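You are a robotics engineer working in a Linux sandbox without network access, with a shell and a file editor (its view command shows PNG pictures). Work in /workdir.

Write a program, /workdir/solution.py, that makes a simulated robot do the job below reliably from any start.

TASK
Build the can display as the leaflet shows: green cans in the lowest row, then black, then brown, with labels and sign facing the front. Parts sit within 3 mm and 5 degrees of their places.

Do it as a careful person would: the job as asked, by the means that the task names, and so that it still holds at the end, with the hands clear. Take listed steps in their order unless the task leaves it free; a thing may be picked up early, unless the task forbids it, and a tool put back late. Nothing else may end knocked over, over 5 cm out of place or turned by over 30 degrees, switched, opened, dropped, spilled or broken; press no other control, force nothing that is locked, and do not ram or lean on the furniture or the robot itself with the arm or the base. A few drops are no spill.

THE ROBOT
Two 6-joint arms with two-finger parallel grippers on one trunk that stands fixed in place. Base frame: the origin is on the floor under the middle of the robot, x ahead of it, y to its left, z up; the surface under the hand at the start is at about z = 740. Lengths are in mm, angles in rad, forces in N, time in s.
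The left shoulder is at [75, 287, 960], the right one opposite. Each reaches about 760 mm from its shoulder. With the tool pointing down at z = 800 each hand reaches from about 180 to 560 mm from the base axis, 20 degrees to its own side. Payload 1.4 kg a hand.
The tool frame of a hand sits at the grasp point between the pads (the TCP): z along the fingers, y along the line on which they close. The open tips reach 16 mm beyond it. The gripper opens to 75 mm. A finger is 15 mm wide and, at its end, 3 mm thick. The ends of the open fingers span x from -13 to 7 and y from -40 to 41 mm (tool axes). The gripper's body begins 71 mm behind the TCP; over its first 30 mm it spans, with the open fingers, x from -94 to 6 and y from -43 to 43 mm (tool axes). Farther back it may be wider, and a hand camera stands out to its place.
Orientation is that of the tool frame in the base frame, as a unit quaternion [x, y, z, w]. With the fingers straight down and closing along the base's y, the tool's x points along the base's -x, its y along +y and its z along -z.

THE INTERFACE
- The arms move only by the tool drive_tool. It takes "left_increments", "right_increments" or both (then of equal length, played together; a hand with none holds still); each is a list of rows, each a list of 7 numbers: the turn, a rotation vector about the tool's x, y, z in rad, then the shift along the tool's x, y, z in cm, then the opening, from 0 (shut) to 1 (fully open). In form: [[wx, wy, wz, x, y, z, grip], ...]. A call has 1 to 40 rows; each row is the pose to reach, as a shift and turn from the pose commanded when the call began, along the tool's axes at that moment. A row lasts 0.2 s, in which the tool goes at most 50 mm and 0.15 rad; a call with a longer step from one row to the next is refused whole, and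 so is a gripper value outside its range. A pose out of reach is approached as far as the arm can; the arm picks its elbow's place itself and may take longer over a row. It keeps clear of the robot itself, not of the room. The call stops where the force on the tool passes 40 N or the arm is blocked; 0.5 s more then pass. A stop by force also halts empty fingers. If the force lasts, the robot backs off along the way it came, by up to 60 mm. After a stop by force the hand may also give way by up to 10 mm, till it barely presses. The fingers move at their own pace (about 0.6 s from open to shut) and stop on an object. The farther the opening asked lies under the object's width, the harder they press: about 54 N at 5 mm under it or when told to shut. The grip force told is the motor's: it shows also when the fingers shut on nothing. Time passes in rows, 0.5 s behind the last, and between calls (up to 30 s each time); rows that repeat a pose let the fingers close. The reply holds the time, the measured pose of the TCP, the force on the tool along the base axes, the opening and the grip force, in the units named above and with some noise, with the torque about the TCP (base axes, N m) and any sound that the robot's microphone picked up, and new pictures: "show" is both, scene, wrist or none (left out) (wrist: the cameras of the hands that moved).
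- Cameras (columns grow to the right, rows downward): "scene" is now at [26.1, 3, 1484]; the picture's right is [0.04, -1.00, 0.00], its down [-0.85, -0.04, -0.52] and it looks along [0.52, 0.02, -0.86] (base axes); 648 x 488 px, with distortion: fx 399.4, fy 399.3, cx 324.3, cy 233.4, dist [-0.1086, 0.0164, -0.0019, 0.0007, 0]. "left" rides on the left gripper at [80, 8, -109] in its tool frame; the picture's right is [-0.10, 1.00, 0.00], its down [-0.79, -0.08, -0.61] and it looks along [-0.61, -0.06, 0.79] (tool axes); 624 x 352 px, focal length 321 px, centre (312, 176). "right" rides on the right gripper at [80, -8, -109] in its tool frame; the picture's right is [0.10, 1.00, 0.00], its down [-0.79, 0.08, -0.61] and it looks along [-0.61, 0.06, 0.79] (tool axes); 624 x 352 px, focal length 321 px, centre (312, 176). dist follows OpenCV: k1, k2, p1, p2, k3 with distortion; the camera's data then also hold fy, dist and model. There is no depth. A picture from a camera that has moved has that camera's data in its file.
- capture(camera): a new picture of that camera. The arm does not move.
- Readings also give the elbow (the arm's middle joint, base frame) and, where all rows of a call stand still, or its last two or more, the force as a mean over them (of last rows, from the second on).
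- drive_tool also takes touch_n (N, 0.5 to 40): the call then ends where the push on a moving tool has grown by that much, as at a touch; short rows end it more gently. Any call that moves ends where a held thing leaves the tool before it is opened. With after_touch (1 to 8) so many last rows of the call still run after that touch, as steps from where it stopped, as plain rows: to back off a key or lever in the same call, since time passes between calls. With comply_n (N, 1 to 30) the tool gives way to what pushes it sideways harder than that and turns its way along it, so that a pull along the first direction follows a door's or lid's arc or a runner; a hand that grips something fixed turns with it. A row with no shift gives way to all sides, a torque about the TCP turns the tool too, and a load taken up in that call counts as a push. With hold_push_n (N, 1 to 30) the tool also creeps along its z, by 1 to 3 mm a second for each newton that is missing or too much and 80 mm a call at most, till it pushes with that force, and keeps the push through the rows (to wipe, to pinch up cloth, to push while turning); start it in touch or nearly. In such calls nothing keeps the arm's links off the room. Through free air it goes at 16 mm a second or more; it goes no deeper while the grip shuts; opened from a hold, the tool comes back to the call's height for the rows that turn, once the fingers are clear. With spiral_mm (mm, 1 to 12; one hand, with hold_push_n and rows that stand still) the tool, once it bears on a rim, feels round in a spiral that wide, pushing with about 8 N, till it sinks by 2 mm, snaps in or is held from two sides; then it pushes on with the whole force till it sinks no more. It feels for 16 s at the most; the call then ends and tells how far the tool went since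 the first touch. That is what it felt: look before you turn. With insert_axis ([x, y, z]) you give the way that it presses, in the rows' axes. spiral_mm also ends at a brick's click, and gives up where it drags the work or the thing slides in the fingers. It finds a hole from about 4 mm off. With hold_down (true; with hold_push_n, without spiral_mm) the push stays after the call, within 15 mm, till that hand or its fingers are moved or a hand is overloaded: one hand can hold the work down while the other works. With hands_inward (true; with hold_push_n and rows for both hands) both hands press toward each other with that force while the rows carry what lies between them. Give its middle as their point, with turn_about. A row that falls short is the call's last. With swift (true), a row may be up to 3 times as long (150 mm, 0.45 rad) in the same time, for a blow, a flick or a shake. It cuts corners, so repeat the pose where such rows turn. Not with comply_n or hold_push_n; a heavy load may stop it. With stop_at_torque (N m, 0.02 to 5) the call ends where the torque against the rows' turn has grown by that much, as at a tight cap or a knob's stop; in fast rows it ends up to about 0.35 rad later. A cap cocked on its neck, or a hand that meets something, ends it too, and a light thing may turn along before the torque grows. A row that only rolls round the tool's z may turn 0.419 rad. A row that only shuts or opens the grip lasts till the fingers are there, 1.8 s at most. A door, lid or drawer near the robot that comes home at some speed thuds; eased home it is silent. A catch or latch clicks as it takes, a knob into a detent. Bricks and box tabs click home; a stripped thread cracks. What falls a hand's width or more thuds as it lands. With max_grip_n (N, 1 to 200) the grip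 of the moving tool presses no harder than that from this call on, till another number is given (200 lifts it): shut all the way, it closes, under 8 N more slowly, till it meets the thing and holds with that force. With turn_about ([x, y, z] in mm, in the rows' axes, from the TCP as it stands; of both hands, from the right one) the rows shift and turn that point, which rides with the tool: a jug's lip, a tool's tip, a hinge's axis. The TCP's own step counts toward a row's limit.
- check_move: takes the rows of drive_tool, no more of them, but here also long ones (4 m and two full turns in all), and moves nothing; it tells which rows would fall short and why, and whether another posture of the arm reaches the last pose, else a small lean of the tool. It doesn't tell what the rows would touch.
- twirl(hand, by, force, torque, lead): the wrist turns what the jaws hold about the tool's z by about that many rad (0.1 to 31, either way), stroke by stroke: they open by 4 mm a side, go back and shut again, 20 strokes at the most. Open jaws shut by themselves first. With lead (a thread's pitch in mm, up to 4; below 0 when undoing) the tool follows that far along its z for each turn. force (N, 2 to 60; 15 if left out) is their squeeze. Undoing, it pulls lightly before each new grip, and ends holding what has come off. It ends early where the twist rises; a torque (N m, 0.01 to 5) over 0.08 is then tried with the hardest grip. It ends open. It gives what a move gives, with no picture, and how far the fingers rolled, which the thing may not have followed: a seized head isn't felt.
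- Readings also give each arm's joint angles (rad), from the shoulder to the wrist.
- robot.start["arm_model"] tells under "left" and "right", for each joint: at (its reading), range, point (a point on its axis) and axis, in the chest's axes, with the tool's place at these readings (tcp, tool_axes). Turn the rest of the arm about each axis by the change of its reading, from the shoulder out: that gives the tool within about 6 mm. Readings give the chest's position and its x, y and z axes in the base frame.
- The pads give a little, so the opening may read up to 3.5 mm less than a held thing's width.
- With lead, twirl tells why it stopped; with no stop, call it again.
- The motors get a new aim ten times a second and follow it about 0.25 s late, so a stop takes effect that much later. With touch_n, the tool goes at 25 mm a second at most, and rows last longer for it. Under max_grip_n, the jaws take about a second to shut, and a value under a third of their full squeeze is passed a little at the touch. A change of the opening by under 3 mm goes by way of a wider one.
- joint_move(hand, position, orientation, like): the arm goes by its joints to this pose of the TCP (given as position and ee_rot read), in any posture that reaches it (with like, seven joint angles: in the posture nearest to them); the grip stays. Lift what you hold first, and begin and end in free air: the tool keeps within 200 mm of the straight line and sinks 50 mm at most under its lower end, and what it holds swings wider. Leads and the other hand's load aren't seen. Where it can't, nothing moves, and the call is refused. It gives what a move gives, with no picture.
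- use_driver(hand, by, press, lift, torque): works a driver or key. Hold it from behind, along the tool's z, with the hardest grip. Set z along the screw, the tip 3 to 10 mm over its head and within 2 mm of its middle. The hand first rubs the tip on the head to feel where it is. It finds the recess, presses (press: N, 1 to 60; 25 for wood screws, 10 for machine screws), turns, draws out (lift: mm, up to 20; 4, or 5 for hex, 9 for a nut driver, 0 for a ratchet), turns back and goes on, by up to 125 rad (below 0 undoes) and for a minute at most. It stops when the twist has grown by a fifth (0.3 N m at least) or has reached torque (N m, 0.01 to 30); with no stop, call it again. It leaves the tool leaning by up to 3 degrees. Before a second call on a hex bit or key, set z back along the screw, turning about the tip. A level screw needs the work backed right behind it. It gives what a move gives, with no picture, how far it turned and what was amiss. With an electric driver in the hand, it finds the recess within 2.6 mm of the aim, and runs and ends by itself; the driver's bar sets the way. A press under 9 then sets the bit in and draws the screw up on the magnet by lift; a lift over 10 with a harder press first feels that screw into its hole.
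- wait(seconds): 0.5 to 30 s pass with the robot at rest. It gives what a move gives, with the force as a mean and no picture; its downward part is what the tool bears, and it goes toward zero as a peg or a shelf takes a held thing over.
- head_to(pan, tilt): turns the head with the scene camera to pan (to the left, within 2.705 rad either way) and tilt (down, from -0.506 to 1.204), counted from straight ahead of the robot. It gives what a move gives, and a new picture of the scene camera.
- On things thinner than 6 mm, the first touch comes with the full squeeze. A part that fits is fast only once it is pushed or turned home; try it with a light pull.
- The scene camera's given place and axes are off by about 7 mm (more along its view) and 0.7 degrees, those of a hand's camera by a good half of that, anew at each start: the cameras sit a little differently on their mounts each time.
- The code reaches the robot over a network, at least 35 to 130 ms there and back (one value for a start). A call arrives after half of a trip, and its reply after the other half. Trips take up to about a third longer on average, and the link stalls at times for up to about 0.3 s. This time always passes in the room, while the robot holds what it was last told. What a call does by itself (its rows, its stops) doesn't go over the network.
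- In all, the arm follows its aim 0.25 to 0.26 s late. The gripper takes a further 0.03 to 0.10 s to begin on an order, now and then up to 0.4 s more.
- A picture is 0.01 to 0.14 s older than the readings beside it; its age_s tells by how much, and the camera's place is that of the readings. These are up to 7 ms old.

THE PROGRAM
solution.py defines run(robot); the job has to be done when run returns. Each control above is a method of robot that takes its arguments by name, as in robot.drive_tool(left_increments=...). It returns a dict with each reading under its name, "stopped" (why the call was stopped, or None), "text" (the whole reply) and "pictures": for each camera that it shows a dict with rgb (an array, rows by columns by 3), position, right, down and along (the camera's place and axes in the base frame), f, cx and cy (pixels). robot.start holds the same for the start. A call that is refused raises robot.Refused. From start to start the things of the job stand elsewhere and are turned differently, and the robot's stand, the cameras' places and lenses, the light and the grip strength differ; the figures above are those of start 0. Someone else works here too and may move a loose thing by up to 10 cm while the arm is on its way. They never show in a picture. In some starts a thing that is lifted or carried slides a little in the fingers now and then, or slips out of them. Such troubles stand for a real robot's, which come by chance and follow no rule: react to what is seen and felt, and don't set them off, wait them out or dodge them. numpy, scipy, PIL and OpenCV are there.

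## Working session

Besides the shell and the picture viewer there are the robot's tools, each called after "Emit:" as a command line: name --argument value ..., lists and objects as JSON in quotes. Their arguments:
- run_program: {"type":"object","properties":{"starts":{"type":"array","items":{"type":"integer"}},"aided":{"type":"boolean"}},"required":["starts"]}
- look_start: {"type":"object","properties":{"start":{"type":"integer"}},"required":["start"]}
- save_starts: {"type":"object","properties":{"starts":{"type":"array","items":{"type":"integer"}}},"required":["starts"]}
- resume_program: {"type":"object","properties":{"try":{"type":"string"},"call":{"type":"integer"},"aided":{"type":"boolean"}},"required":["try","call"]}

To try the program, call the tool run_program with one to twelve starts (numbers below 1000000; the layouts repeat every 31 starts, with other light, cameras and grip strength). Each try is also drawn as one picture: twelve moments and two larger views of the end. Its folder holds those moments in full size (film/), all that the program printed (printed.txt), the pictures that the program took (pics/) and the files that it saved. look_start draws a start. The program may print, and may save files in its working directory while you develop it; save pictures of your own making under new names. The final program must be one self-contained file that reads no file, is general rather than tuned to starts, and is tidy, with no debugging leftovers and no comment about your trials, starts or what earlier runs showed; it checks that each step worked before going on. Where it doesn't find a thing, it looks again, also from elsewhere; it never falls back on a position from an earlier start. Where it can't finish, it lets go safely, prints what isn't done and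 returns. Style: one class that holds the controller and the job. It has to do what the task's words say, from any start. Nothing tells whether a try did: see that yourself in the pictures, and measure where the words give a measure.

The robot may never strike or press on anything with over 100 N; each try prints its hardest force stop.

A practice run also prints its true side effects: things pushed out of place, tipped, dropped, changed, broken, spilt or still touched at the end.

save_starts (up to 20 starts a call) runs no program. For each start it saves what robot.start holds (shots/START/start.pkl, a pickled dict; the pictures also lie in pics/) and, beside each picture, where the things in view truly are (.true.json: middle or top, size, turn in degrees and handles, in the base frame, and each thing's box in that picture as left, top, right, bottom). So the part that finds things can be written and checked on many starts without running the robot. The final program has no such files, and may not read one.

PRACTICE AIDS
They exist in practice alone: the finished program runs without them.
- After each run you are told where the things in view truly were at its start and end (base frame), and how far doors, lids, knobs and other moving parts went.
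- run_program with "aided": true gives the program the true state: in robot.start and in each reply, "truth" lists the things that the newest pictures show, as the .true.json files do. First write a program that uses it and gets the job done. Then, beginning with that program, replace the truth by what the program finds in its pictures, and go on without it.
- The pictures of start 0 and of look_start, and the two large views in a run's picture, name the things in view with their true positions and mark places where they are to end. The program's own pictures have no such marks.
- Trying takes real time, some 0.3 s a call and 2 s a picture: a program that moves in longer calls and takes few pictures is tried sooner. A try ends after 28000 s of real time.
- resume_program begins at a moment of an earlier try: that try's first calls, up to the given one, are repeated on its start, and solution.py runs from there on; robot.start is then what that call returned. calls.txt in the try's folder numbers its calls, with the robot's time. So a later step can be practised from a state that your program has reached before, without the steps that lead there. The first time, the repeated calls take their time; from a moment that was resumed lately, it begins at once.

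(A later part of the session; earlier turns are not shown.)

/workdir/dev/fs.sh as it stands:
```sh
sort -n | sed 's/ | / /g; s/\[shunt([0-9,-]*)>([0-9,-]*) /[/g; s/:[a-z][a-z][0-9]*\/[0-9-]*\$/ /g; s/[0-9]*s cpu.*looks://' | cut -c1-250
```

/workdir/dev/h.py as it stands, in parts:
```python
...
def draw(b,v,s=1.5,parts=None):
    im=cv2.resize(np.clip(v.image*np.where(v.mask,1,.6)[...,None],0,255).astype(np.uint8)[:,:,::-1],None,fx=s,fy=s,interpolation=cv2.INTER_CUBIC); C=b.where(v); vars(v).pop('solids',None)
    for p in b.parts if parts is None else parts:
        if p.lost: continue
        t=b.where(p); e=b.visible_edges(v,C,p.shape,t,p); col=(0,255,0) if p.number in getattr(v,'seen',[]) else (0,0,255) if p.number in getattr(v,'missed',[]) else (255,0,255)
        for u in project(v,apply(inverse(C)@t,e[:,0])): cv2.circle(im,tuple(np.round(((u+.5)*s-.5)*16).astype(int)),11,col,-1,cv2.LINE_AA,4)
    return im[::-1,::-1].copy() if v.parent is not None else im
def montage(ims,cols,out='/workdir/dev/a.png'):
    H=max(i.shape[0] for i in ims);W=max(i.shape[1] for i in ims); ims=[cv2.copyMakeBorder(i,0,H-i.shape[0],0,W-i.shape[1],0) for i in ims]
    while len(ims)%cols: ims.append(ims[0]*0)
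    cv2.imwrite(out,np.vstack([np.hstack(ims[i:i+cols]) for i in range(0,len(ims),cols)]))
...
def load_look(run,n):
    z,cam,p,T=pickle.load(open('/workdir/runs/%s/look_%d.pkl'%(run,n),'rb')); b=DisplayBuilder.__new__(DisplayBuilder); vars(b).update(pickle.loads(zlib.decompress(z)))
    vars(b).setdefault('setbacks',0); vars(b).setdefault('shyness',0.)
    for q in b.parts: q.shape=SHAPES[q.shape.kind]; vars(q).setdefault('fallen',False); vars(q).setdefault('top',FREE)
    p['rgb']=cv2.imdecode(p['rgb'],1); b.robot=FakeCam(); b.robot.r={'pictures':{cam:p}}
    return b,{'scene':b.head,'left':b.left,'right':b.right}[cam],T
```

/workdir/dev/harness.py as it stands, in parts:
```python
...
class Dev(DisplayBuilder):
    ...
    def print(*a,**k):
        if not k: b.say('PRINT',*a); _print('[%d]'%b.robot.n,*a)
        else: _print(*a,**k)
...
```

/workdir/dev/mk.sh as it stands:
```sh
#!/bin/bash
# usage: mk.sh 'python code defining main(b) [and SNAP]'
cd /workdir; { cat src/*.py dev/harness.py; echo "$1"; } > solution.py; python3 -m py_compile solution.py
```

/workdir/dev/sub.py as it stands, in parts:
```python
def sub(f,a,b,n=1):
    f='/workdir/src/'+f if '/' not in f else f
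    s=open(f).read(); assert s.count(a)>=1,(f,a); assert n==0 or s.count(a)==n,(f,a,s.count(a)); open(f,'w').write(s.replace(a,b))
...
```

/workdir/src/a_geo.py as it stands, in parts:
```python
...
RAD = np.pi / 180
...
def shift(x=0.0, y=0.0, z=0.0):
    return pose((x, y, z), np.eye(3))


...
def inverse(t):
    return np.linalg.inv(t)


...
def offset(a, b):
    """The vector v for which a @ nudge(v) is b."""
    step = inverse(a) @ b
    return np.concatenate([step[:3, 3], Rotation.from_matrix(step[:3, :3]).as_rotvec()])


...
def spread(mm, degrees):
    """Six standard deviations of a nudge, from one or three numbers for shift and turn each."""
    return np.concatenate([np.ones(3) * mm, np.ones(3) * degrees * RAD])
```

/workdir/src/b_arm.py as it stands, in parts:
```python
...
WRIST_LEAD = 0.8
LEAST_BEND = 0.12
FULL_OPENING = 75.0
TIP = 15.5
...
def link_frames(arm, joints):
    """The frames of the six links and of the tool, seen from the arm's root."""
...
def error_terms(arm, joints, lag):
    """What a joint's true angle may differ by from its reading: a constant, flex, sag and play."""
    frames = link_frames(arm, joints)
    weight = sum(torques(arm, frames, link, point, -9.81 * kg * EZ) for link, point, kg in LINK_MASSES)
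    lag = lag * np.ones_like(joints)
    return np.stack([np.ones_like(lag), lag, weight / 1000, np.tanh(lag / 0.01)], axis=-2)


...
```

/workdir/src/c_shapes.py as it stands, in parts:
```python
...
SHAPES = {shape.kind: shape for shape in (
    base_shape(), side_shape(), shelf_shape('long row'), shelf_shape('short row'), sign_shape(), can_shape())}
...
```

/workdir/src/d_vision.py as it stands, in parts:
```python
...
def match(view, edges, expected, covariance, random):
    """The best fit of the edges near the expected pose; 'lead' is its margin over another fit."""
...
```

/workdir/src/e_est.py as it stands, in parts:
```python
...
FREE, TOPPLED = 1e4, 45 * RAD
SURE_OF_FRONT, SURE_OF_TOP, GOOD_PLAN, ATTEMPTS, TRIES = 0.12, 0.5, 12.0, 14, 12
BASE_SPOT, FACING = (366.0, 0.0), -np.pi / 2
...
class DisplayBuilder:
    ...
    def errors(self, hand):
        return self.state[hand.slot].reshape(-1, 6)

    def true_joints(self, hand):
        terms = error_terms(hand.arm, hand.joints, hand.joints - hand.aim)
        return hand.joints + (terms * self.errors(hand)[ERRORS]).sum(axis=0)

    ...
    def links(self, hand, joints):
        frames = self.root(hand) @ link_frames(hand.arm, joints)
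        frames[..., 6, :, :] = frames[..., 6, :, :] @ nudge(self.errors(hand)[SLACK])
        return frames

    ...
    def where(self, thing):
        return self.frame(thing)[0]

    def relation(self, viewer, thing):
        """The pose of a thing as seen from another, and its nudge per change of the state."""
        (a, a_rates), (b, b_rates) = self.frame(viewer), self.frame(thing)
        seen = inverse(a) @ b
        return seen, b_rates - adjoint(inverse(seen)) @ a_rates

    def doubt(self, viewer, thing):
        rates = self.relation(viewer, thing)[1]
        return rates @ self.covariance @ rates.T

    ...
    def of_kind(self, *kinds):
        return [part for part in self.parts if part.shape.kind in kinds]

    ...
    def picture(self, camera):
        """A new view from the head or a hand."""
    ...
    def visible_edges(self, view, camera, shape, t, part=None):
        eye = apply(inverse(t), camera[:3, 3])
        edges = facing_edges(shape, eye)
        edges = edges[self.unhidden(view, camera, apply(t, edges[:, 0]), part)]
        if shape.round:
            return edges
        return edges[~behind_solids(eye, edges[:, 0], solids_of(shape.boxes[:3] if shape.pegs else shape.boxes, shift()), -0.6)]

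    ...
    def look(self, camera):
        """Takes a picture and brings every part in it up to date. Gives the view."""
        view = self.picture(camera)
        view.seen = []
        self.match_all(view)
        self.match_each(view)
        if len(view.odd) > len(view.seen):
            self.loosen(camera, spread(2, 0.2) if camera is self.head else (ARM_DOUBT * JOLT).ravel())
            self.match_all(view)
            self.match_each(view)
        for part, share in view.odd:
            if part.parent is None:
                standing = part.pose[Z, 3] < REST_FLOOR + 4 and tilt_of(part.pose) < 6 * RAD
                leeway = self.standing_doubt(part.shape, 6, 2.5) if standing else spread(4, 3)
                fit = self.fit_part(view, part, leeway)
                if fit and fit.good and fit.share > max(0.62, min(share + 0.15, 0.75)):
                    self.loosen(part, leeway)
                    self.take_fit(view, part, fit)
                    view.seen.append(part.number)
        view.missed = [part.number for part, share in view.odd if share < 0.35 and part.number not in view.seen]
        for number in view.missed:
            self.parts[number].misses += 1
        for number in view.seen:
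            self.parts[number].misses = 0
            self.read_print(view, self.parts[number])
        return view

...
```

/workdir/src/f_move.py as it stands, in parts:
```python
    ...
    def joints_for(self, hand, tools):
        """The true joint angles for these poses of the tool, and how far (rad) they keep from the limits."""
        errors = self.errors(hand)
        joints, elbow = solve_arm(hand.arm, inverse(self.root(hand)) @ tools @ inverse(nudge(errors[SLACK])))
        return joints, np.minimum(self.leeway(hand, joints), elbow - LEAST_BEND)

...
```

View /workdir/dev/a.png

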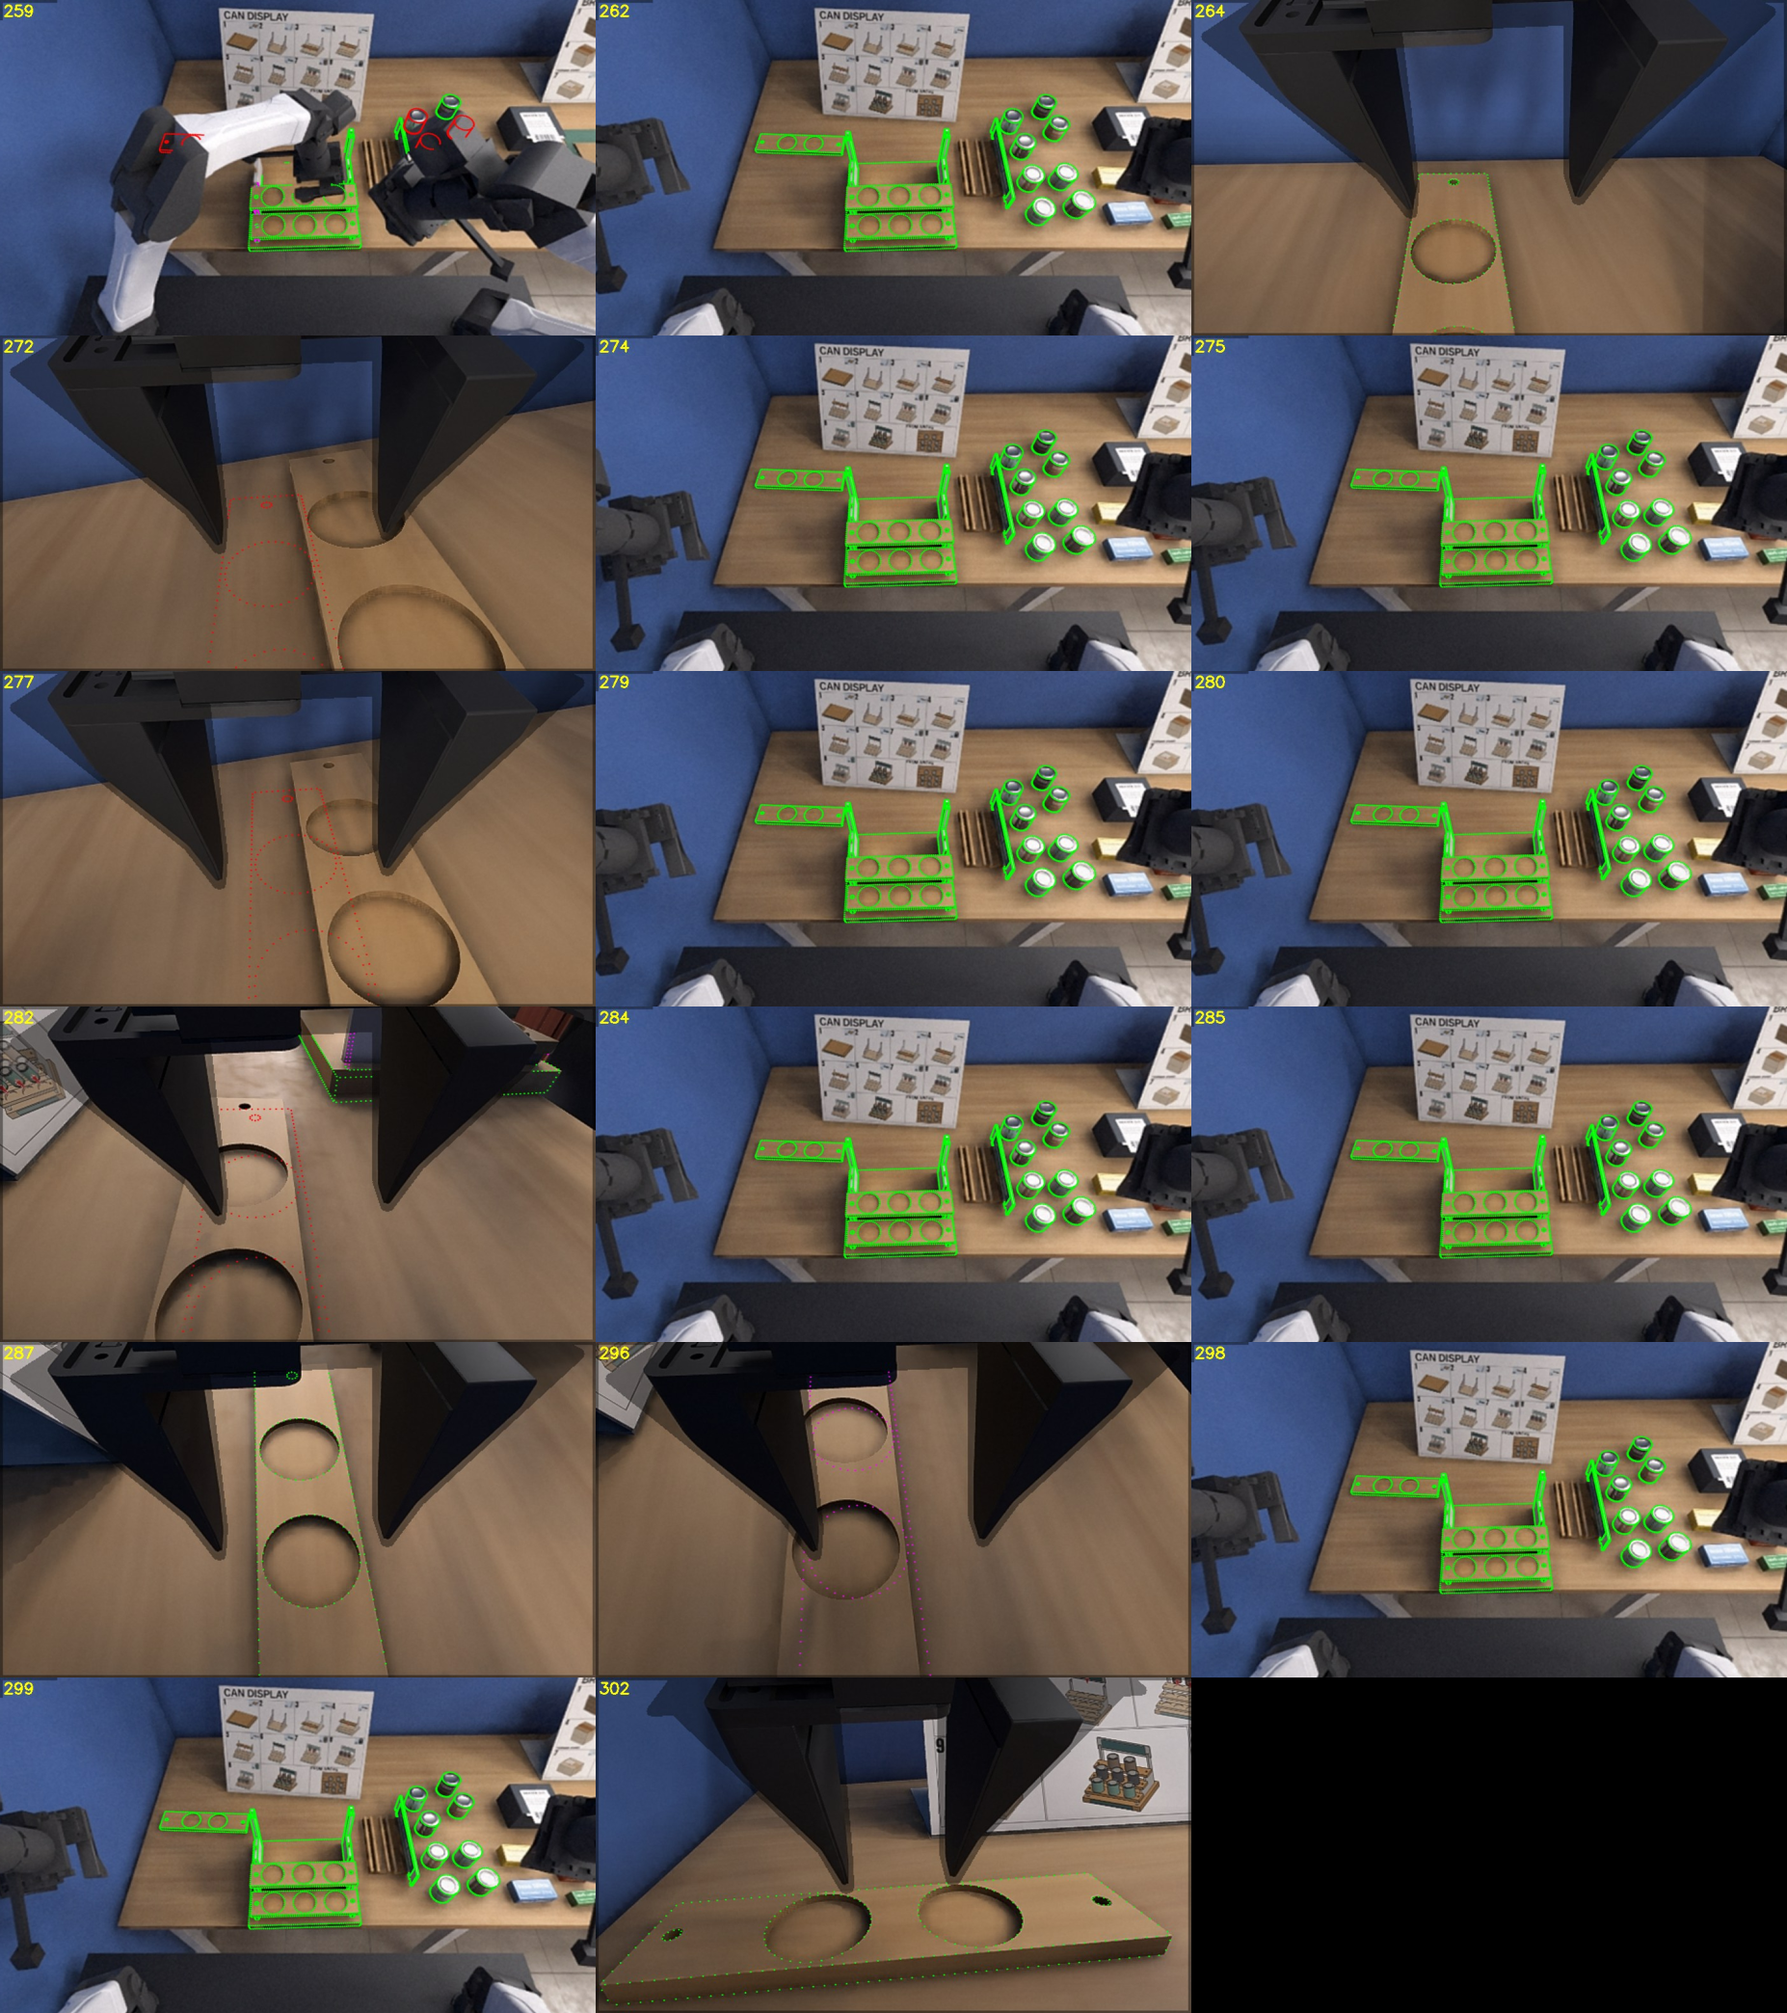

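```bash
cd /workdir; cat > dev/x3.py <<'E'
exec(open('/workdir/dev/h.py').read())
np.set_printoptions(precision=3); ims=[]
for run,ns in (('039_start57',(264,272,277,282,287,296)),):
  for n in ns:
    b,cam,T=load_look(run,n); h=b.left; v=b.picture(cam); ims.append(draw(b,v,1.0)); sh=b.of_kind('short row')[0]
    print(n,'sd',np.sqrt(np.diag(b.doubt(v,sh)))*(1,1,1,57,57,57),'true-read',b.true_joints(h)-h.joints); print(b.errors(h)[:5])
    print(error_terms(h.arm,h.joints,0)[2])
montage(ims,3)
E
python dev/x3.py
```

```text
264 sd [0.991 1.256 1.086 0.251 0.222 0.214] true-read [ 0.013  0.014 -0.001 -0.074  0.036  0.001]
[[-10.046  -5.083   3.822  -0.     -0.011  -0.004]
 [  0.012   0.004  -0.002  -0.073   0.039   0.   ]
 [ -0.      0.039   0.043   0.051   0.036   0.075]
 [  0.      0.001   0.      0.006   0.016  -0.001]
 [  0.003   0.      0.      0.001   0.001  -0.002]]
[ 0.    12.813  4.861 -0.073 -0.163  0.001]
272 sd [1.351 2.88  2.253 0.633 0.29  0.278] true-read [ 0.013  0.005 -0.014 -0.1    0.038  0.003]
[[-8.09  -5.171  9.689  0.001 -0.016 -0.004]
 [ 0.013 -0.004 -0.013 -0.101  0.041  0.003]
 [-0.     0.04   0.039  0.062  0.034  0.073]
 [ 0.     0.001  0.     0.006  0.016 -0.001]
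 [ 0.003  0.001  0.     0.001  0.001 -0.002]]
[ 0.    12.838  4.711 -0.227 -0.161  0.004]
277 sd [5.492 4.37  4.23  0.909 0.685 0.643] true-read [ 0.014 -0.004 -0.017 -0.125  0.042  0.004]
[[-2.46  -5.334 13.306  0.001 -0.019 -0.005]
 [ 0.013 -0.009 -0.02  -0.124  0.043  0.004]
 [ 0.     0.017  0.075 -0.011  0.034  0.074]
 [ 0.     0.     0.     0.006  0.016 -0.001]
 [ 0.003 -0.001  0.001  0.     0.001 -0.002]]
[ 0.    12.461  4.674 -0.256 -0.06   0.004]
282 sd [7.561 7.227 6.234 1.266 0.881 0.892] true-read [ 0.014 -0.005 -0.024 -0.125  0.044  0.004]
[[-2.457 -5.325 13.312  0.001 -0.019 -0.005]
 [ 0.013 -0.009 -0.02  -0.124  0.043  0.004]
 [ 0.     0.017  0.075 -0.011  0.034  0.074]
 [ 0.     0.     0.     0.006  0.016 -0.001]
 [ 0.003 -0.001  0.001  0.     0.001 -0.002]]
[ 0.    12.556  4.654 -0.285  0.108 -0.004]
287 sd [2.299 2.34  2.573 0.508 0.532 0.401] true-read [ 0.016  0.005 -0.006 -0.085  0.052 -0.003]
[[-12.17   -1.635   9.813   0.002  -0.016  -0.006]
 [  0.016  -0.003  -0.006  -0.087   0.054  -0.003]
 [  0.001   0.011   0.022   0.079   0.036   0.062]
 [  0.      0.001   0.      0.006   0.016  -0.001]
 [  0.003   0.      0.      0.001   0.001  -0.002]]
[ 0.    12.842  4.666 -0.281 -0.096 -0.004]
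296 sd [1.273 3.015 4.11  0.737 0.311 0.266] true-read [ 0.017 -0.001 -0.014 -0.12   0.041  0.005]
[[-9.221 -1.648 11.789 -0.    -0.019 -0.007]
 [ 0.017 -0.008 -0.014 -0.118  0.043  0.005]
 [-0.    -0.071  0.007 -0.053  0.051  0.056]
 [ 0.     0.     0.     0.006  0.017 -0.001]
 [ 0.003 -0.     0.001  0.001  0.001 -0.002]]
[ 0.    12.688  4.665 -0.275 -0.109 -0.004]
```

View /workdir/dev/a.png

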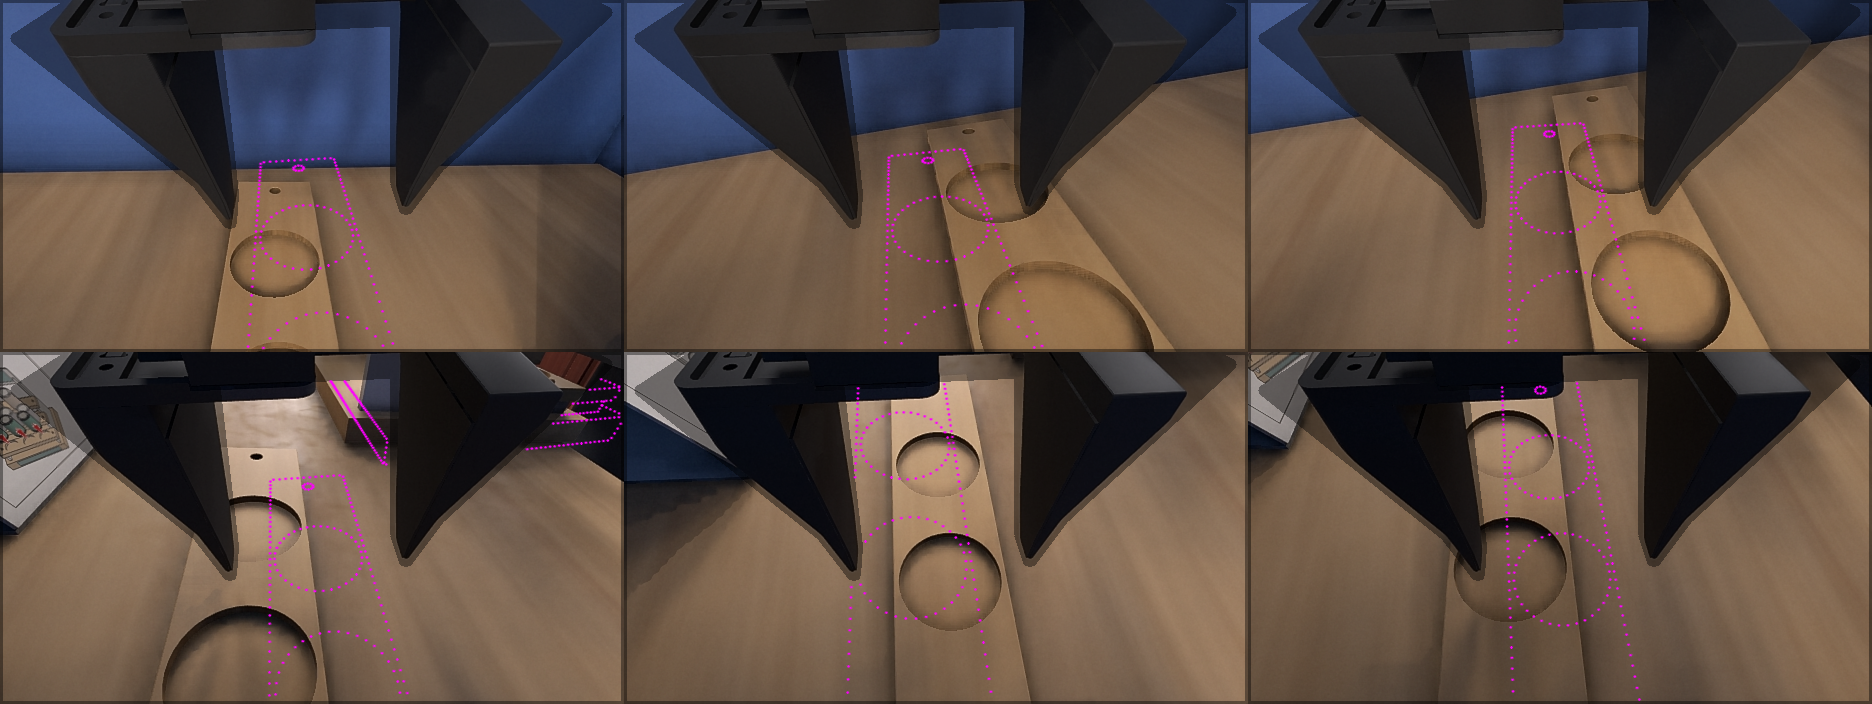

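```bash
cd /workdir; cat > dev/x3.py <<'E'
exec(open('/workdir/dev/h.py').read())
np.set_printoptions(precision=2); ims=[]
for run,ns in (('039_start57',(258,264,272,277,282,287,296)),('039_start41',(313,318,328,345,350,371,377)),('038_start47',(243,))):
  for n in ns:
    b,cam,T=load_look(run,n); h=b.left; v=b.picture(cam); mine=shift(*h.arm.root)@link_frames(h.arm,h.joints)[6]@h.mount; d=offset(mine,v.told)
    print(n,d[:3],d[3:]/RAD,b.robot.r['pictures']['left'].get('age_s'),h.joints)
print(b.robot.r['pictures']['left'].keys())
E
python dev/x3.py; cat /tmp/f0.txt /tmp/f1.txt | bash dev/fs.sh
```

```text
258 [-1.7   0.13 -0.09] [ 0.01  0.05 -0.1 ] 0.025 [ 0.76  0.68  1.31  1.09  1.4  -0.77]
264 [0.09 1.29 2.12] [ 0.02  0.11 -0.07] 0.049 [0.01 1.29 0.45 1.45 1.88 1.53]
272 [0.27 1.24 1.85] [0.03 0.14 0.06] 0.044 [0.   1.37 0.37 1.53 1.87 1.5 ]
277 [-0.26  2.05  1.56] [ 0.06  0.04 -0.16] 0.053 [-0.02  1.22  0.67  1.4   1.71  1.5 ]
282 [-2.3  -0.17  0.47] [ 0.04 -0.06 -0.2 ] 0.024 [ 0.02  1.26  0.61  1.44  1.35 -1.59]
287 [-2.12 -0.8   1.93] [ 0.01 -0.37 -0.28] 0.04 [ 0.06  1.41  0.41  1.49  1.69 -1.54]
296 [-2.32 -0.71  0.45] [-0.02 -0.   -0.22] 0.047 [ 0.06  1.32  0.55  1.44  1.71 -1.57]
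313 [1.34 1.62 0.56] [ 0.02  0.11 -0.02] 0.113 [-0.06  1.24  0.55  1.3   1.56 -1.66]
318 [ 1.5  -0.16  0.36] [-0.01  0.08 -0.1 ] 0.106 [-0.12  1.23  0.52  1.28  1.73  1.41]
328 [1.09 0.2  0.17] [-0.11  0.03 -0.18] 0.104 [-0.12  1.3   0.46  1.32  1.73  1.41]
345 [ 1.07  0.   -0.48] [-0.08  0.03 -0.13] 0.11 [-0.05  1.22  0.56  1.25  1.91  1.46]
350 [0.56 0.56 0.33] [ 0.07  0.12 -0.05] 0.129 [-0.14  0.96  1.14  0.39  1.51 -0.13]
371 [ 1.41 -0.91 -0.17] [-0.02  0.07  0.01] 0.106 [-0.14  0.97  1.04  1.03  1.72  1.46]
377 [ 1.34 -0.22 -0.26] [-0.09  0.05 -0.09] 0.117 [-0.12  0.91  1.16  1.    1.74  1.46]
243 [-1.66  1.76 -2.3 ] [-0.03 -0.57 -0.56] 0.04 [-0.07  1.3   0.42  1.42  1.76  1.63]
dict_keys(['position', 'right', 'down', 'along', 'f', 'cx', 'cy', 'age_s', 'rgb'])
0 OK  [L 1] L:ba0/30 drag(370,27,-90) R 5 R 4 L 2 L 2 [L 12] L 2 R 6 R 5 R 8 R 6 R 6 [R 4] R 4 R 4 R 6 R 6
1 OK  R 5 R 4 L 2 L 2 L 2 R 6 R 6 R 7 R 4 R 5 R 5 R 3 R 3 R 7
2 OK  [L 1] [L 2] [L 13] L:ba0/40 drag(366,0,-90) R 5 R 4 L 2 L 2 L 5 R 5 R 8 R 5 R 4 R 6 R 11 R 3 R 8 [R 3] R 3
3 OK  [L 1] [L 1] [L 13] L:ba0/30 drag(366,129,-90) L 5 R 4 L 2 L 2 L 3 R 8 R 7 R 6 R 7 R 5 R 8 R 9 R 7 R 7
4 OK  L:ba0/30 drag(372,78,-90) L 5 R 4 L 2 L 2 L 2 R 7 R 7 R 8 R 5 R 5 R 6 R 3 R 4 [R 5] R 3
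5 OK  [L 3] [L 2] L:ba0/30 drag(378,90,-90) L 5 R 4 L 2 L 2 L 5 R 8 R 11 R 5 R 6 R 5 R 8 R 4 R 4 R 7
6 OK  L:ba0/30 drag(366,27,-90) R 5 R 4 L 2 L 2 [L 12] L 2 R 6 R 9 R 5 R 5 R 6 R 7 R 4 R 7 [R 6] R 3
7 OK  L:ba0/30 drag(366,0,-90) R 5 R 4 L 2 [L 14] L 4 L 2 R 5 R 7 R 10 R 4 R 5 [R 7] R 6 R 3 R 4 R 9
8 OK  [L 1] R:ba0/40 drag(412,10,-90) L:ba0/30 drag(378,0,-90) R 5 R 4 L 2 L 2 L 7 R 6 R 7 R 10 R 4 R 5 R 5 R 3 R 4 R 6
9 OK  [L 1] [L 2] R:ba0/30 drag(448,138,-42) L:ba0/30 drag(368,87,-90) L 5 R 4 L 2 L 2 L 6 R 7 R 8 R 11 R 6 R 6 [R 6] R 5 R 4 R 5 R 5
10 OK  [L 2] [L 1] L:ba0/30 drag(386,62,-90) L:ba0/30 drag(366,36,-90) L 5 R 4 L 2 L 2 [L 12] L 2 R 6 R 6 R 9 R 5 R 7 R 8 R 4 R 6 R 6
11 OK  R 5 R 4 L 2 L 2 L 6 R 6 R 7 R 12 R 4 R 5 [R 4] R 5 R 4 R 6 R 9
12 OK  [L 2] R:ba0/30 drag(366,57,177) L:ba0/40 drag(366,21,-90) R 5 R 4 L 2 L 2 L 4 R 6 R 8 R 11 R 4 R 5 [R 3] R 7 R 6 R 6 R 9
13 OK  [L 1] [L 2] R:ba0/40 drag(366,12,-162) L:ba0/30 drag(366,0,-90) R 5 R 4 L 2 L 2 L 2 R 5 R 7 R 9 R 4 R 5 R 8 R 3 R 8 [R 5] R 3
14 OK  L:ba0/30 drag(422,78,-90) L 6 R 4 L 2 L 3 [L 12] L 2 R 9 [R 4] R 6 R 5 R 9 R 7 R 8 R 3 R 3 [R 6] R 3
15 OK  L:ba0/30 drag(378,30,-90) R 5 R 4 L 2 L 2 [L 12] L 2 R 6 R 10 R 6 R 5 R 11 [R 8] R 5 R 3 R 4 R 4
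16 OK  [L 1] [L 1] L:ba0/30 drag(403,7,176) L:ba0/40 drag(380,0,-90) R 5 R 4 L 2 L 2 L 7 R 6 R 7 R 10 R 4 R 5 R 7 R 4 R 4 [R 3] R 3
17 OK  [L 1] [L 1] L:ba0/30 drag(366,99,-90) L 5 R 4 L 2 L 2 L 2 R 8 R 5 R 8 R 7 R 5 R 8 R 4 R 3 R 4
18 OK  [L 5] [L 2] [L 10] L:ba0/30 drag(366,87,-90) L 6 R 4 L 5 L 5 L 2 [R 3] R 9 R 7 R 8 R 4 R 4 [R 5] R 8 R 4 R 7 R 9
19 OK  L:ba0/30 drag(366,0,-90) R 5 R 4 L 2 [L 13] L 2 L 2 R 5 R 6 R 12 R 4 R 4 [R 3] R 5 R 3 R 9 [R 4] R 3
20 OK  [L 1] [L 1] L:ba0/30 drag(366,0,-90) R 5 R 4 L 2 L 2 L 2 R 5 R 11 R 7 R 4 R 5 R 6 R 3 R 3 R 6
21 OK  [L 1] [L 2] L:ba0/10 drag(366,96,-90) L 5 R 4 L 3 L 2 L 5 R 8 R 6 R 6 R 5 R 5 R 4 R 4 R 6 [R 3] R 3
22 OK  [L 2] [L 1] R:ba0/40 drag(378,0,-90) R 5 R 4 L 2 L 2 [L 14] L 2 R 6 R 8 R 11 R 4 R 8 [R 7] R 4 R 4 R 6 R 6
23 OK  L:ba0/30 drag(375,0,-90) R 5 R 4 L 2 L 2 [L 12] L 2 R 6 R 9 R 11 R 5 R 5 R 7 R 3 R 3 R 6
24 OK  L 5 R 4 L 2 L 2 L 2 R 6 R 5 R 11 R 4 R 5 R 6 R 3 [R 6] R 3 [R 6] R 11
25 OK  [L 1] [L 2] R:ba0/30 drag(382,0,-90) R 5 R 4 L 2 L 2 L 3 R 6 R 5 R 7 R 5 R 6 R 7 R 3 R 3 [R 6] R 3
26 OK  [L 1] L:ba0/30 drag(380,0,-90) R 5 R 4 L 2 L 2 L 3 R 6 R 9 R 11 R 5 R 5 R 8 R 3 R 3 R 6
27 OK  [L 1] [L 1] [L 2] L:ba0/20 drag(406,129,-54) L:ba0/30 drag(366,75,-90) L 5 R 4 L 2 L 2 L 4 R 7 R 8 R 10 R 6 R 7 R 8 R 4 R 6 [R 4] R 3
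```

```bash
cd /workdir; cat > dev/x3.py <<'E'
exec(open('/workdir/dev/h.py').read())
np.set_printoptions(precision=3); ims=[]
b0,_,_=load_look('039_start57',264)
for run,ns in (('039_start57',(264,272,277,282,287,296,302)),):
  for n in ns:
    b,cam,T=load_look(run,n); h=b.left; b.state=b0.state.copy(); sh=b.of_kind('short row')[0]; v=b.picture(cam)
    t=b.where(sh); best=None
    if n==264: ref=t.copy()
    rng=np.random.default_rng(0)
    for k in range(60):
        dq=rng.normal(0,(.01,.03,.06,.08,.02,.01)); C=b.links(h,b.true_joints(h)+dq)[6]@b.relation(h,v)[0]
        e=b.visible_edges(v,C,sh.shape,t,sh)
        if len(e)<40: continue
        f=match(v,e,inverse(C)@t,np.diag(spread(4,1.5)**2),rng)
        if best is None or f.share>best.share: best=f
    C=t@inverse(best.pose); tool=C@inverse(b.relation(h,v)[0]); q=b.joints_for(h,tool)[0]; d=offset(b.where(h),tool)
    print(n,'%.2f'%best.share,'read',h.joints,'lag',h.joints-h.aim,'\n      extra',q-b.true_joints(h),(tool-b.where(h))[:3,3],d[3:]/RAD)
E
python dev/x3.py; sed -n 262,297p runs/039_start57/calls.txt | tr '\n' ';'
```

```text
264 0.97 read [0.009 1.286 0.449 1.449 1.876 1.527] lag [ 0.003 -0.009 -0.001 -0.004 -0.007 -0.005] 
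      extra [ 0.001 -0.075  0.073 -0.079  0.003 -0.   ] [13.532 -0.442 20.455] [ 4.367 -0.353 -1.468]
272 0.92 read [0.003 1.374 0.374 1.527 1.874 1.504] lag [ 0.001  0.026 -0.039  0.02  -0.002 -0.001] 
      extra [ 0.001 -0.185  0.376 -0.191  0.003  0.   ] [-15.399   0.285  -1.455] [-0.011 -0.188  0.043]
277 0.97 read [-0.017  1.222  0.674  1.395  1.709  1.504] lag [ 0.003 -0.024  0.024 -0.003  0.002  0.   ] 
      extra [-0.001 -0.038  0.076 -0.045  0.001  0.001] [-2.669  0.72  -0.188] [ 0.425 -0.107 -0.173]
282 0.93 read [ 0.024  1.265  0.607  1.438  1.353 -1.588] lag [ 0.005  0.012 -0.048  0.022 -0.001  0.003] 
      extra [ 0.002 -0.024  0.049 -0.021  0.002  0.   ] [-3.458 -0.739 -0.169] [0.265 0.126 0.07 ]
287 0.98 read [ 0.059  1.407  0.415  1.485  1.686 -1.541] lag [-0.001  0.045 -0.033  0.029 -0.003 -0.   ] 
      extra [ 0.001 -0.11   0.112 -0.118 -0.003  0.002] [20.458 -2.511 26.429] [-6.563 -0.387 -1.087]
296 0.96 read [ 0.058  1.318  0.548  1.438  1.707 -1.569] lag [ 0.001 -0.018 -0.01   0.011 -0.003 -0.001] 
      extra [ 0.004 -0.035  0.074 -0.038 -0.002  0.02 ] [-4.364 -1.961 -1.111] [ 0.062 -0.117 -0.935]
302 0.86 read [-0.003  0.812  1.471  0.438  1.503 -0.045] lag [-0.    -0.017  0.01   0.016 -0.005 -0.004] 
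      extra [ 0.002  0.009 -0.019  0.008  0.012  0.018] [3.418 0.016 0.939] [-0.645 -0.146 -0.885]
262 486.9 s capture;263 493.3 s drive_tool;264 493.4 s capture;265 496.1 s drive_tool;266 498.1 s drive_tool;267 500.1 s drive_tool;268 502.1 s drive_tool;269 504.1 s drive_tool;270 505.7 s drive_tool;271 507.3 s drive_tool;272 507.3 s capture;273 514.1 s drive_tool;274 514.1 s capture;275 515.5 s capture;276 521.9 s drive_tool;277 522.0 s capture;278 528.6 s drive_tool;279 528.7 s capture;280 530.1 s capture;281 540.3 s drive_tool;282 540.4 s capture;283 548.3 s drive_tool;284 548.4 s capture;285 549.6 s capture;286 558.0 s drive_tool;287 558.0 s capture;288 560.4 s drive_tool;289 562.2 s drive_tool;290 564.2 s drive_tool;291 566.2 s drive_tool;292 568.0 s drive_tool;293 569.7 s drive_tool;294 571.7 s drive_tool;295 573.3 s drive_tool;296 573.4 s capture;297 581.9 s drive_tool;
```

```bash
cd /workdir; python - <<'E'
exec(open('dev/sub.py').read())
sub('b_arm.py','LEAST_BEND = 0.12\n','LEAST_BEND, EASY_BEND = 0.12, 0.4\n')
sub('f_move.py','elbow - LEAST_BEND)','elbow - EASY_BEND)')
sub('e_est.py','''        if len(view.odd) > len(view.seen):
''','''        if len(view.odd) > len(view.seen) + (self.setbacks < 2):
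''')
sub('e_est.py','''        for part, share in view.odd:
            if part.parent is None:
''','''        if any(self.parts[number].place for number in view.seen):
            view.odd = [(part, share) for part, share in view.odd if part is not self.base]
        for part, share in view.odd:
            if part.parent is None:
''')
sub('e_est.py','''if fit and fit.good and fit.share > max(0.62, min(share + 0.15, 0.75)):''','''if fit and fit.good and fit.count > len(part.shape.edges) / 8 and fit.share > np.clip(share + 0.15, 0.62, 0.75):''')
sub('e_est.py','0.5, 12.0, 14, 12','0.5, 12.0, 14, 7')
E
python - <<'E'
exec(open('/workdir/dev/h.py').read())
print({k:len(s.edges) for k,s in SHAPES.items()})
E
sort -n /tmp/f0.txt /tmp/f1.txt | bash dev/fs.sh | tail -3; pkill -f fake.py; bash dev/fk.sh 14; cat /tmp/f.txt | bash dev/fs.sh
```

```text
{'base': 648, 'side': 500, 'long row': 388, 'short row': 352, 'sign': 514, 'can': 40}
28 OK  [L 1] [L 3] L:ba0/30 drag(408,192,-34) L:ba0/30 drag(368,138,-90) L 5 R 4 L 3 L 2 [L 14] L 2 R 8 [R 2] L 5 R 6 R 7 R 8 R 8 L 7 R 4 R 6
29 OK  L:ba0/30 drag(366,75,-90) L 5 R 4 L 2 L 2 L 6 R 7 R 8 R 9 R 6 R 6 R 7 R 4 R 4 R 4
30 OK  [L 1] L:ba0/30 drag(372,33,-90) R 5 R 4 L 2 L 2 [L 12] L 2 R 6 R 6 R 6 R 4 R 8 R 12 R 3 R 4 [R 4] R 3
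Still running in the background as job /tmp/bash_jobs.1000/8cc08f6248ee (pid 12521).
```

```bash
cd /workdir; cat /tmp/f0.txt /tmp/f1.txt | bash dev/fs.sh
```

```text
0 OK  [L 1] L:ba0/40 drag(370,27,-90) R 5 R 4 L 2 L 2 [L 12] L 2 R 7 R 5 R 8 R 6 R 6 [R 4] R 5 R 4 R 6 R 6
1 OK  R 5 R 4 L 2 L 2 L 2 R 6 R 6 R 7 R 4 R 5 R 5 R 3 R 3 R 7
2 OK  [L 2] [L 1] [L 12] L:ba0/30 drag(366,0,-90) R 5 R 4 L 2 L 2 L 6 R 5 R 8 R 5 R 4 R 6 R 11 R 3 R 8 [R 3] R 3
3 OK  [L 1] [L 1] [L 13] L:ba0/30 drag(428,166,174) L:ba0/30 drag(366,129,-90) L 5 R 4 L 2 L 3 L 5 R 8 R 7 R 6 R 7 R 5 R 8 R 9 R 7 R 7
4 OK  L:ba0/30 drag(372,78,-90) L 5 R 4 L 2 L 2 L 2 R 10 R 7 R 8 R 5 R 5 R 6 R 4 R 4 [R 6] R 3
5 OK  [L 4] [L 2] L:ba0/30 drag(378,90,-90) L 5 R 4 L 2 L 2 L 5 R 8 R 11 R 5 R 9 R 6 R 8 R 6 R 4 [R 3] R 3
6 OK  L:ba0/30 drag(366,27,-90) R 5 R 4 L 2 L 2 [L 13] L 2 R 6 R 9 R 5 R 5 R 6 R 7 R 4 R 7 [R 6] R 3
7 OK  L:ba0/30 drag(366,0,-90) R 5 R 4 L 2 [L 14] L 4 L 2 R 6 R 7 R 10 R 4 R 5 [R 6] R 7 R 3 R 4 R 9
8 OK  [L 1] R:ba0/40 drag(458,24,-86) R:ba0/30 drag(378,0,-90) R 5 R 4 L 2 L 2 [L 8] L 3 R 6 R 7 R 10 R 4 R 5 R 5 R 3 R 6 R 6
9 OK  [L 1] [L 2] R:ba0/30 drag(448,138,-38) L:ba0/30 drag(368,87,-90) L 5 R 4 L 2 L 2 L 7 R 8 R 8 R 11 R 8 R 6 [R 7] R 5 R 4 R 5 R 6
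10 OK  [L 2] [L 1] L:ba0/30 drag(393,70,-90) L:ba0/30 drag(366,36,-90) L 5 R 4 L 2 L 2 [L 12] L 2 R 7 R 6 R 9 R 5 R 7 R 8 R 4 R 6 R 6
11 OK  R 5 R 4 L 2 L 2 [L 12] L 2 R 7 R 7 R 12 R 4 R 5 [R 5] R 5 R 4 R 6 R 9
12 OK  [L 2] R:ba0/30 drag(366,57,173) L:ba0/40 drag(366,21,-90) R 5 R 4 L 2 L 2 L 4 [R 3] R 6 R 8 R 11 R 4 R 5 [R 3] R 7 R 6 R 6 R 9
13 OK  [L 1] [L 2] R:ba0/40 drag(366,12,-166) L:ba0/30 drag(366,0,-90) R 5 R 4 L 2 L 2 L 2 R 5 R 7 R 9 R 4 R 5 R 8 R 3 R 8 [R 5] R 3
14 OK  L:ba0/30 drag(422,78,-90) L 7 R 4 L 2 L 3 [L 12] L 2 R 10 [R 4] R 6 R 5 R 9 R 8 R 8 R 3 R 3 [R 6] R 3
15 OK  L:ba0/30 drag(378,30,-90) R 5 R 4 L 2 L 2 [L 12] L 2 R 7 R 10 R 6 R 5 R 11 [R 3] [R 9] R 5 R 3 R 3 R 3
16 OK  [L 1] [L 1] L:ba0/30 drag(403,7,176) L:ba0/40 drag(380,0,-90) R 5 R 4 L 2 L 2 [L 12] L 2 R 6 R 7 R 10 R 4 R 5 R 7 R 4 R 4 [R 4] R 4
17 OK  [L 1] [L 1] L:ba0/30 drag(366,99,-90) L 5 R 4 L 2 L 2 L 2 R 11 R 6 R 8 R 7 R 5 R 8 L 6 R 3 R 3
18 OK  [L 2] [L 9] [L 2] L:ba0/40 drag(366,87,-90) L 6 R 4 L 2 L 7 L 2 [R 3] R 10 R 7 R 8 R 5 R 4 [R 7] R 8 R 4 R 8 R 9
19 OK  L:ba0/30 drag(366,0,-90) R 5 R 4 L 2 [L 13] L 2 L 2 R 6 R 6 R 12 R 4 R 4 [R 2] R 4 R 3 R 9 [R 5] R 3
20 OK  [L 1] [L 1] L:ba0/30 drag(366,0,-90) R 5 R 4 L 2 L 2 L 3 R 6 R 11 R 7 R 4 R 5 R 6 R 3 R 3 R 6
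21 OK  [L 1] [L 2] L:ba0/10 drag(366,96,-90) L 5 R 4 L 2 L 2 L 5 R 8 R 6 R 6 R 5 R 5 R 4 L 7 R 6 [R 3] R 3
22 OK  [L 2] [L 1] R:ba0/40 drag(418,30,-82) R:ba0/30 drag(378,0,-90) R 5 R 4 L 2 L 2 [L 14] L 2 R 6 R 8 R 11 R 4 R 8 [R 7] R 4 R 4 R 6 R 6
23 OK  L:ba0/30 drag(375,0,-90) R 5 R 4 L 2 L 2 [L 12] L 2 R 6 R 9 R 11 R 5 R 6 R 7 R 3 R 3 R 7
24 OK  R 5 R 4 L 2 L 2 L 2 R 7 R 5 R 11 R 4 R 5 R 6 R 3 [R 6] R 3 [R 6] R 11
25 OK  [L 1] [L 2] L:ba0/30 drag(382,15,-33) R:ba0/30 drag(382,0,-90) R 5 R 4 L 2 L 2 L 3 R 7 R 5 R 7 R 5 R 6 R 8 R 3 R 3 [R 6] R 3
26 OK  [L 1] L:ba0/30 drag(380,0,-90) R 5 R 4 L 2 L 2 L 3 R 6 R 9 R 11 R 5 R 5 R 8 R 3 R 3 R 6
27 OK  [L 1] [L 1] [L 2] L:ba0/30 drag(406,129,-46) L:ba0/30 drag(366,75,-90) L 5 R 4 L 3 L 3 L 4 R 8 R 8 R 10 R 6 R 7 R 8 R 4 R 6 [R 5] R 3
28 OK  [L 2] [L 2] L:ba0/20 drag(408,192,174) L:ba0/30 drag(368,138,-90) L 5 R 4 L 2 L 3 [L 14] L 2 R 9 [R 2] L 5 R 6 R 8 R 8 R 8 L 8 R 4 [R 3] R 3
29 OK  L:ba0/30 drag(366,75,-90) L 5 R 4 L 2 L 2 L 8 R 8 R 8 R 9 R 6 R 8 R 7 R 4 R 4 R 4
```

```bash
cd /workdir; bash dev/mk.sh "LIMIT=70
def main(b): b.build()"; rm -rf runs/02* runs/01* runs/00*; df -h /workdir | tail -1
```

```text
/dev/vda        252G   44G   38G  55% /
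```

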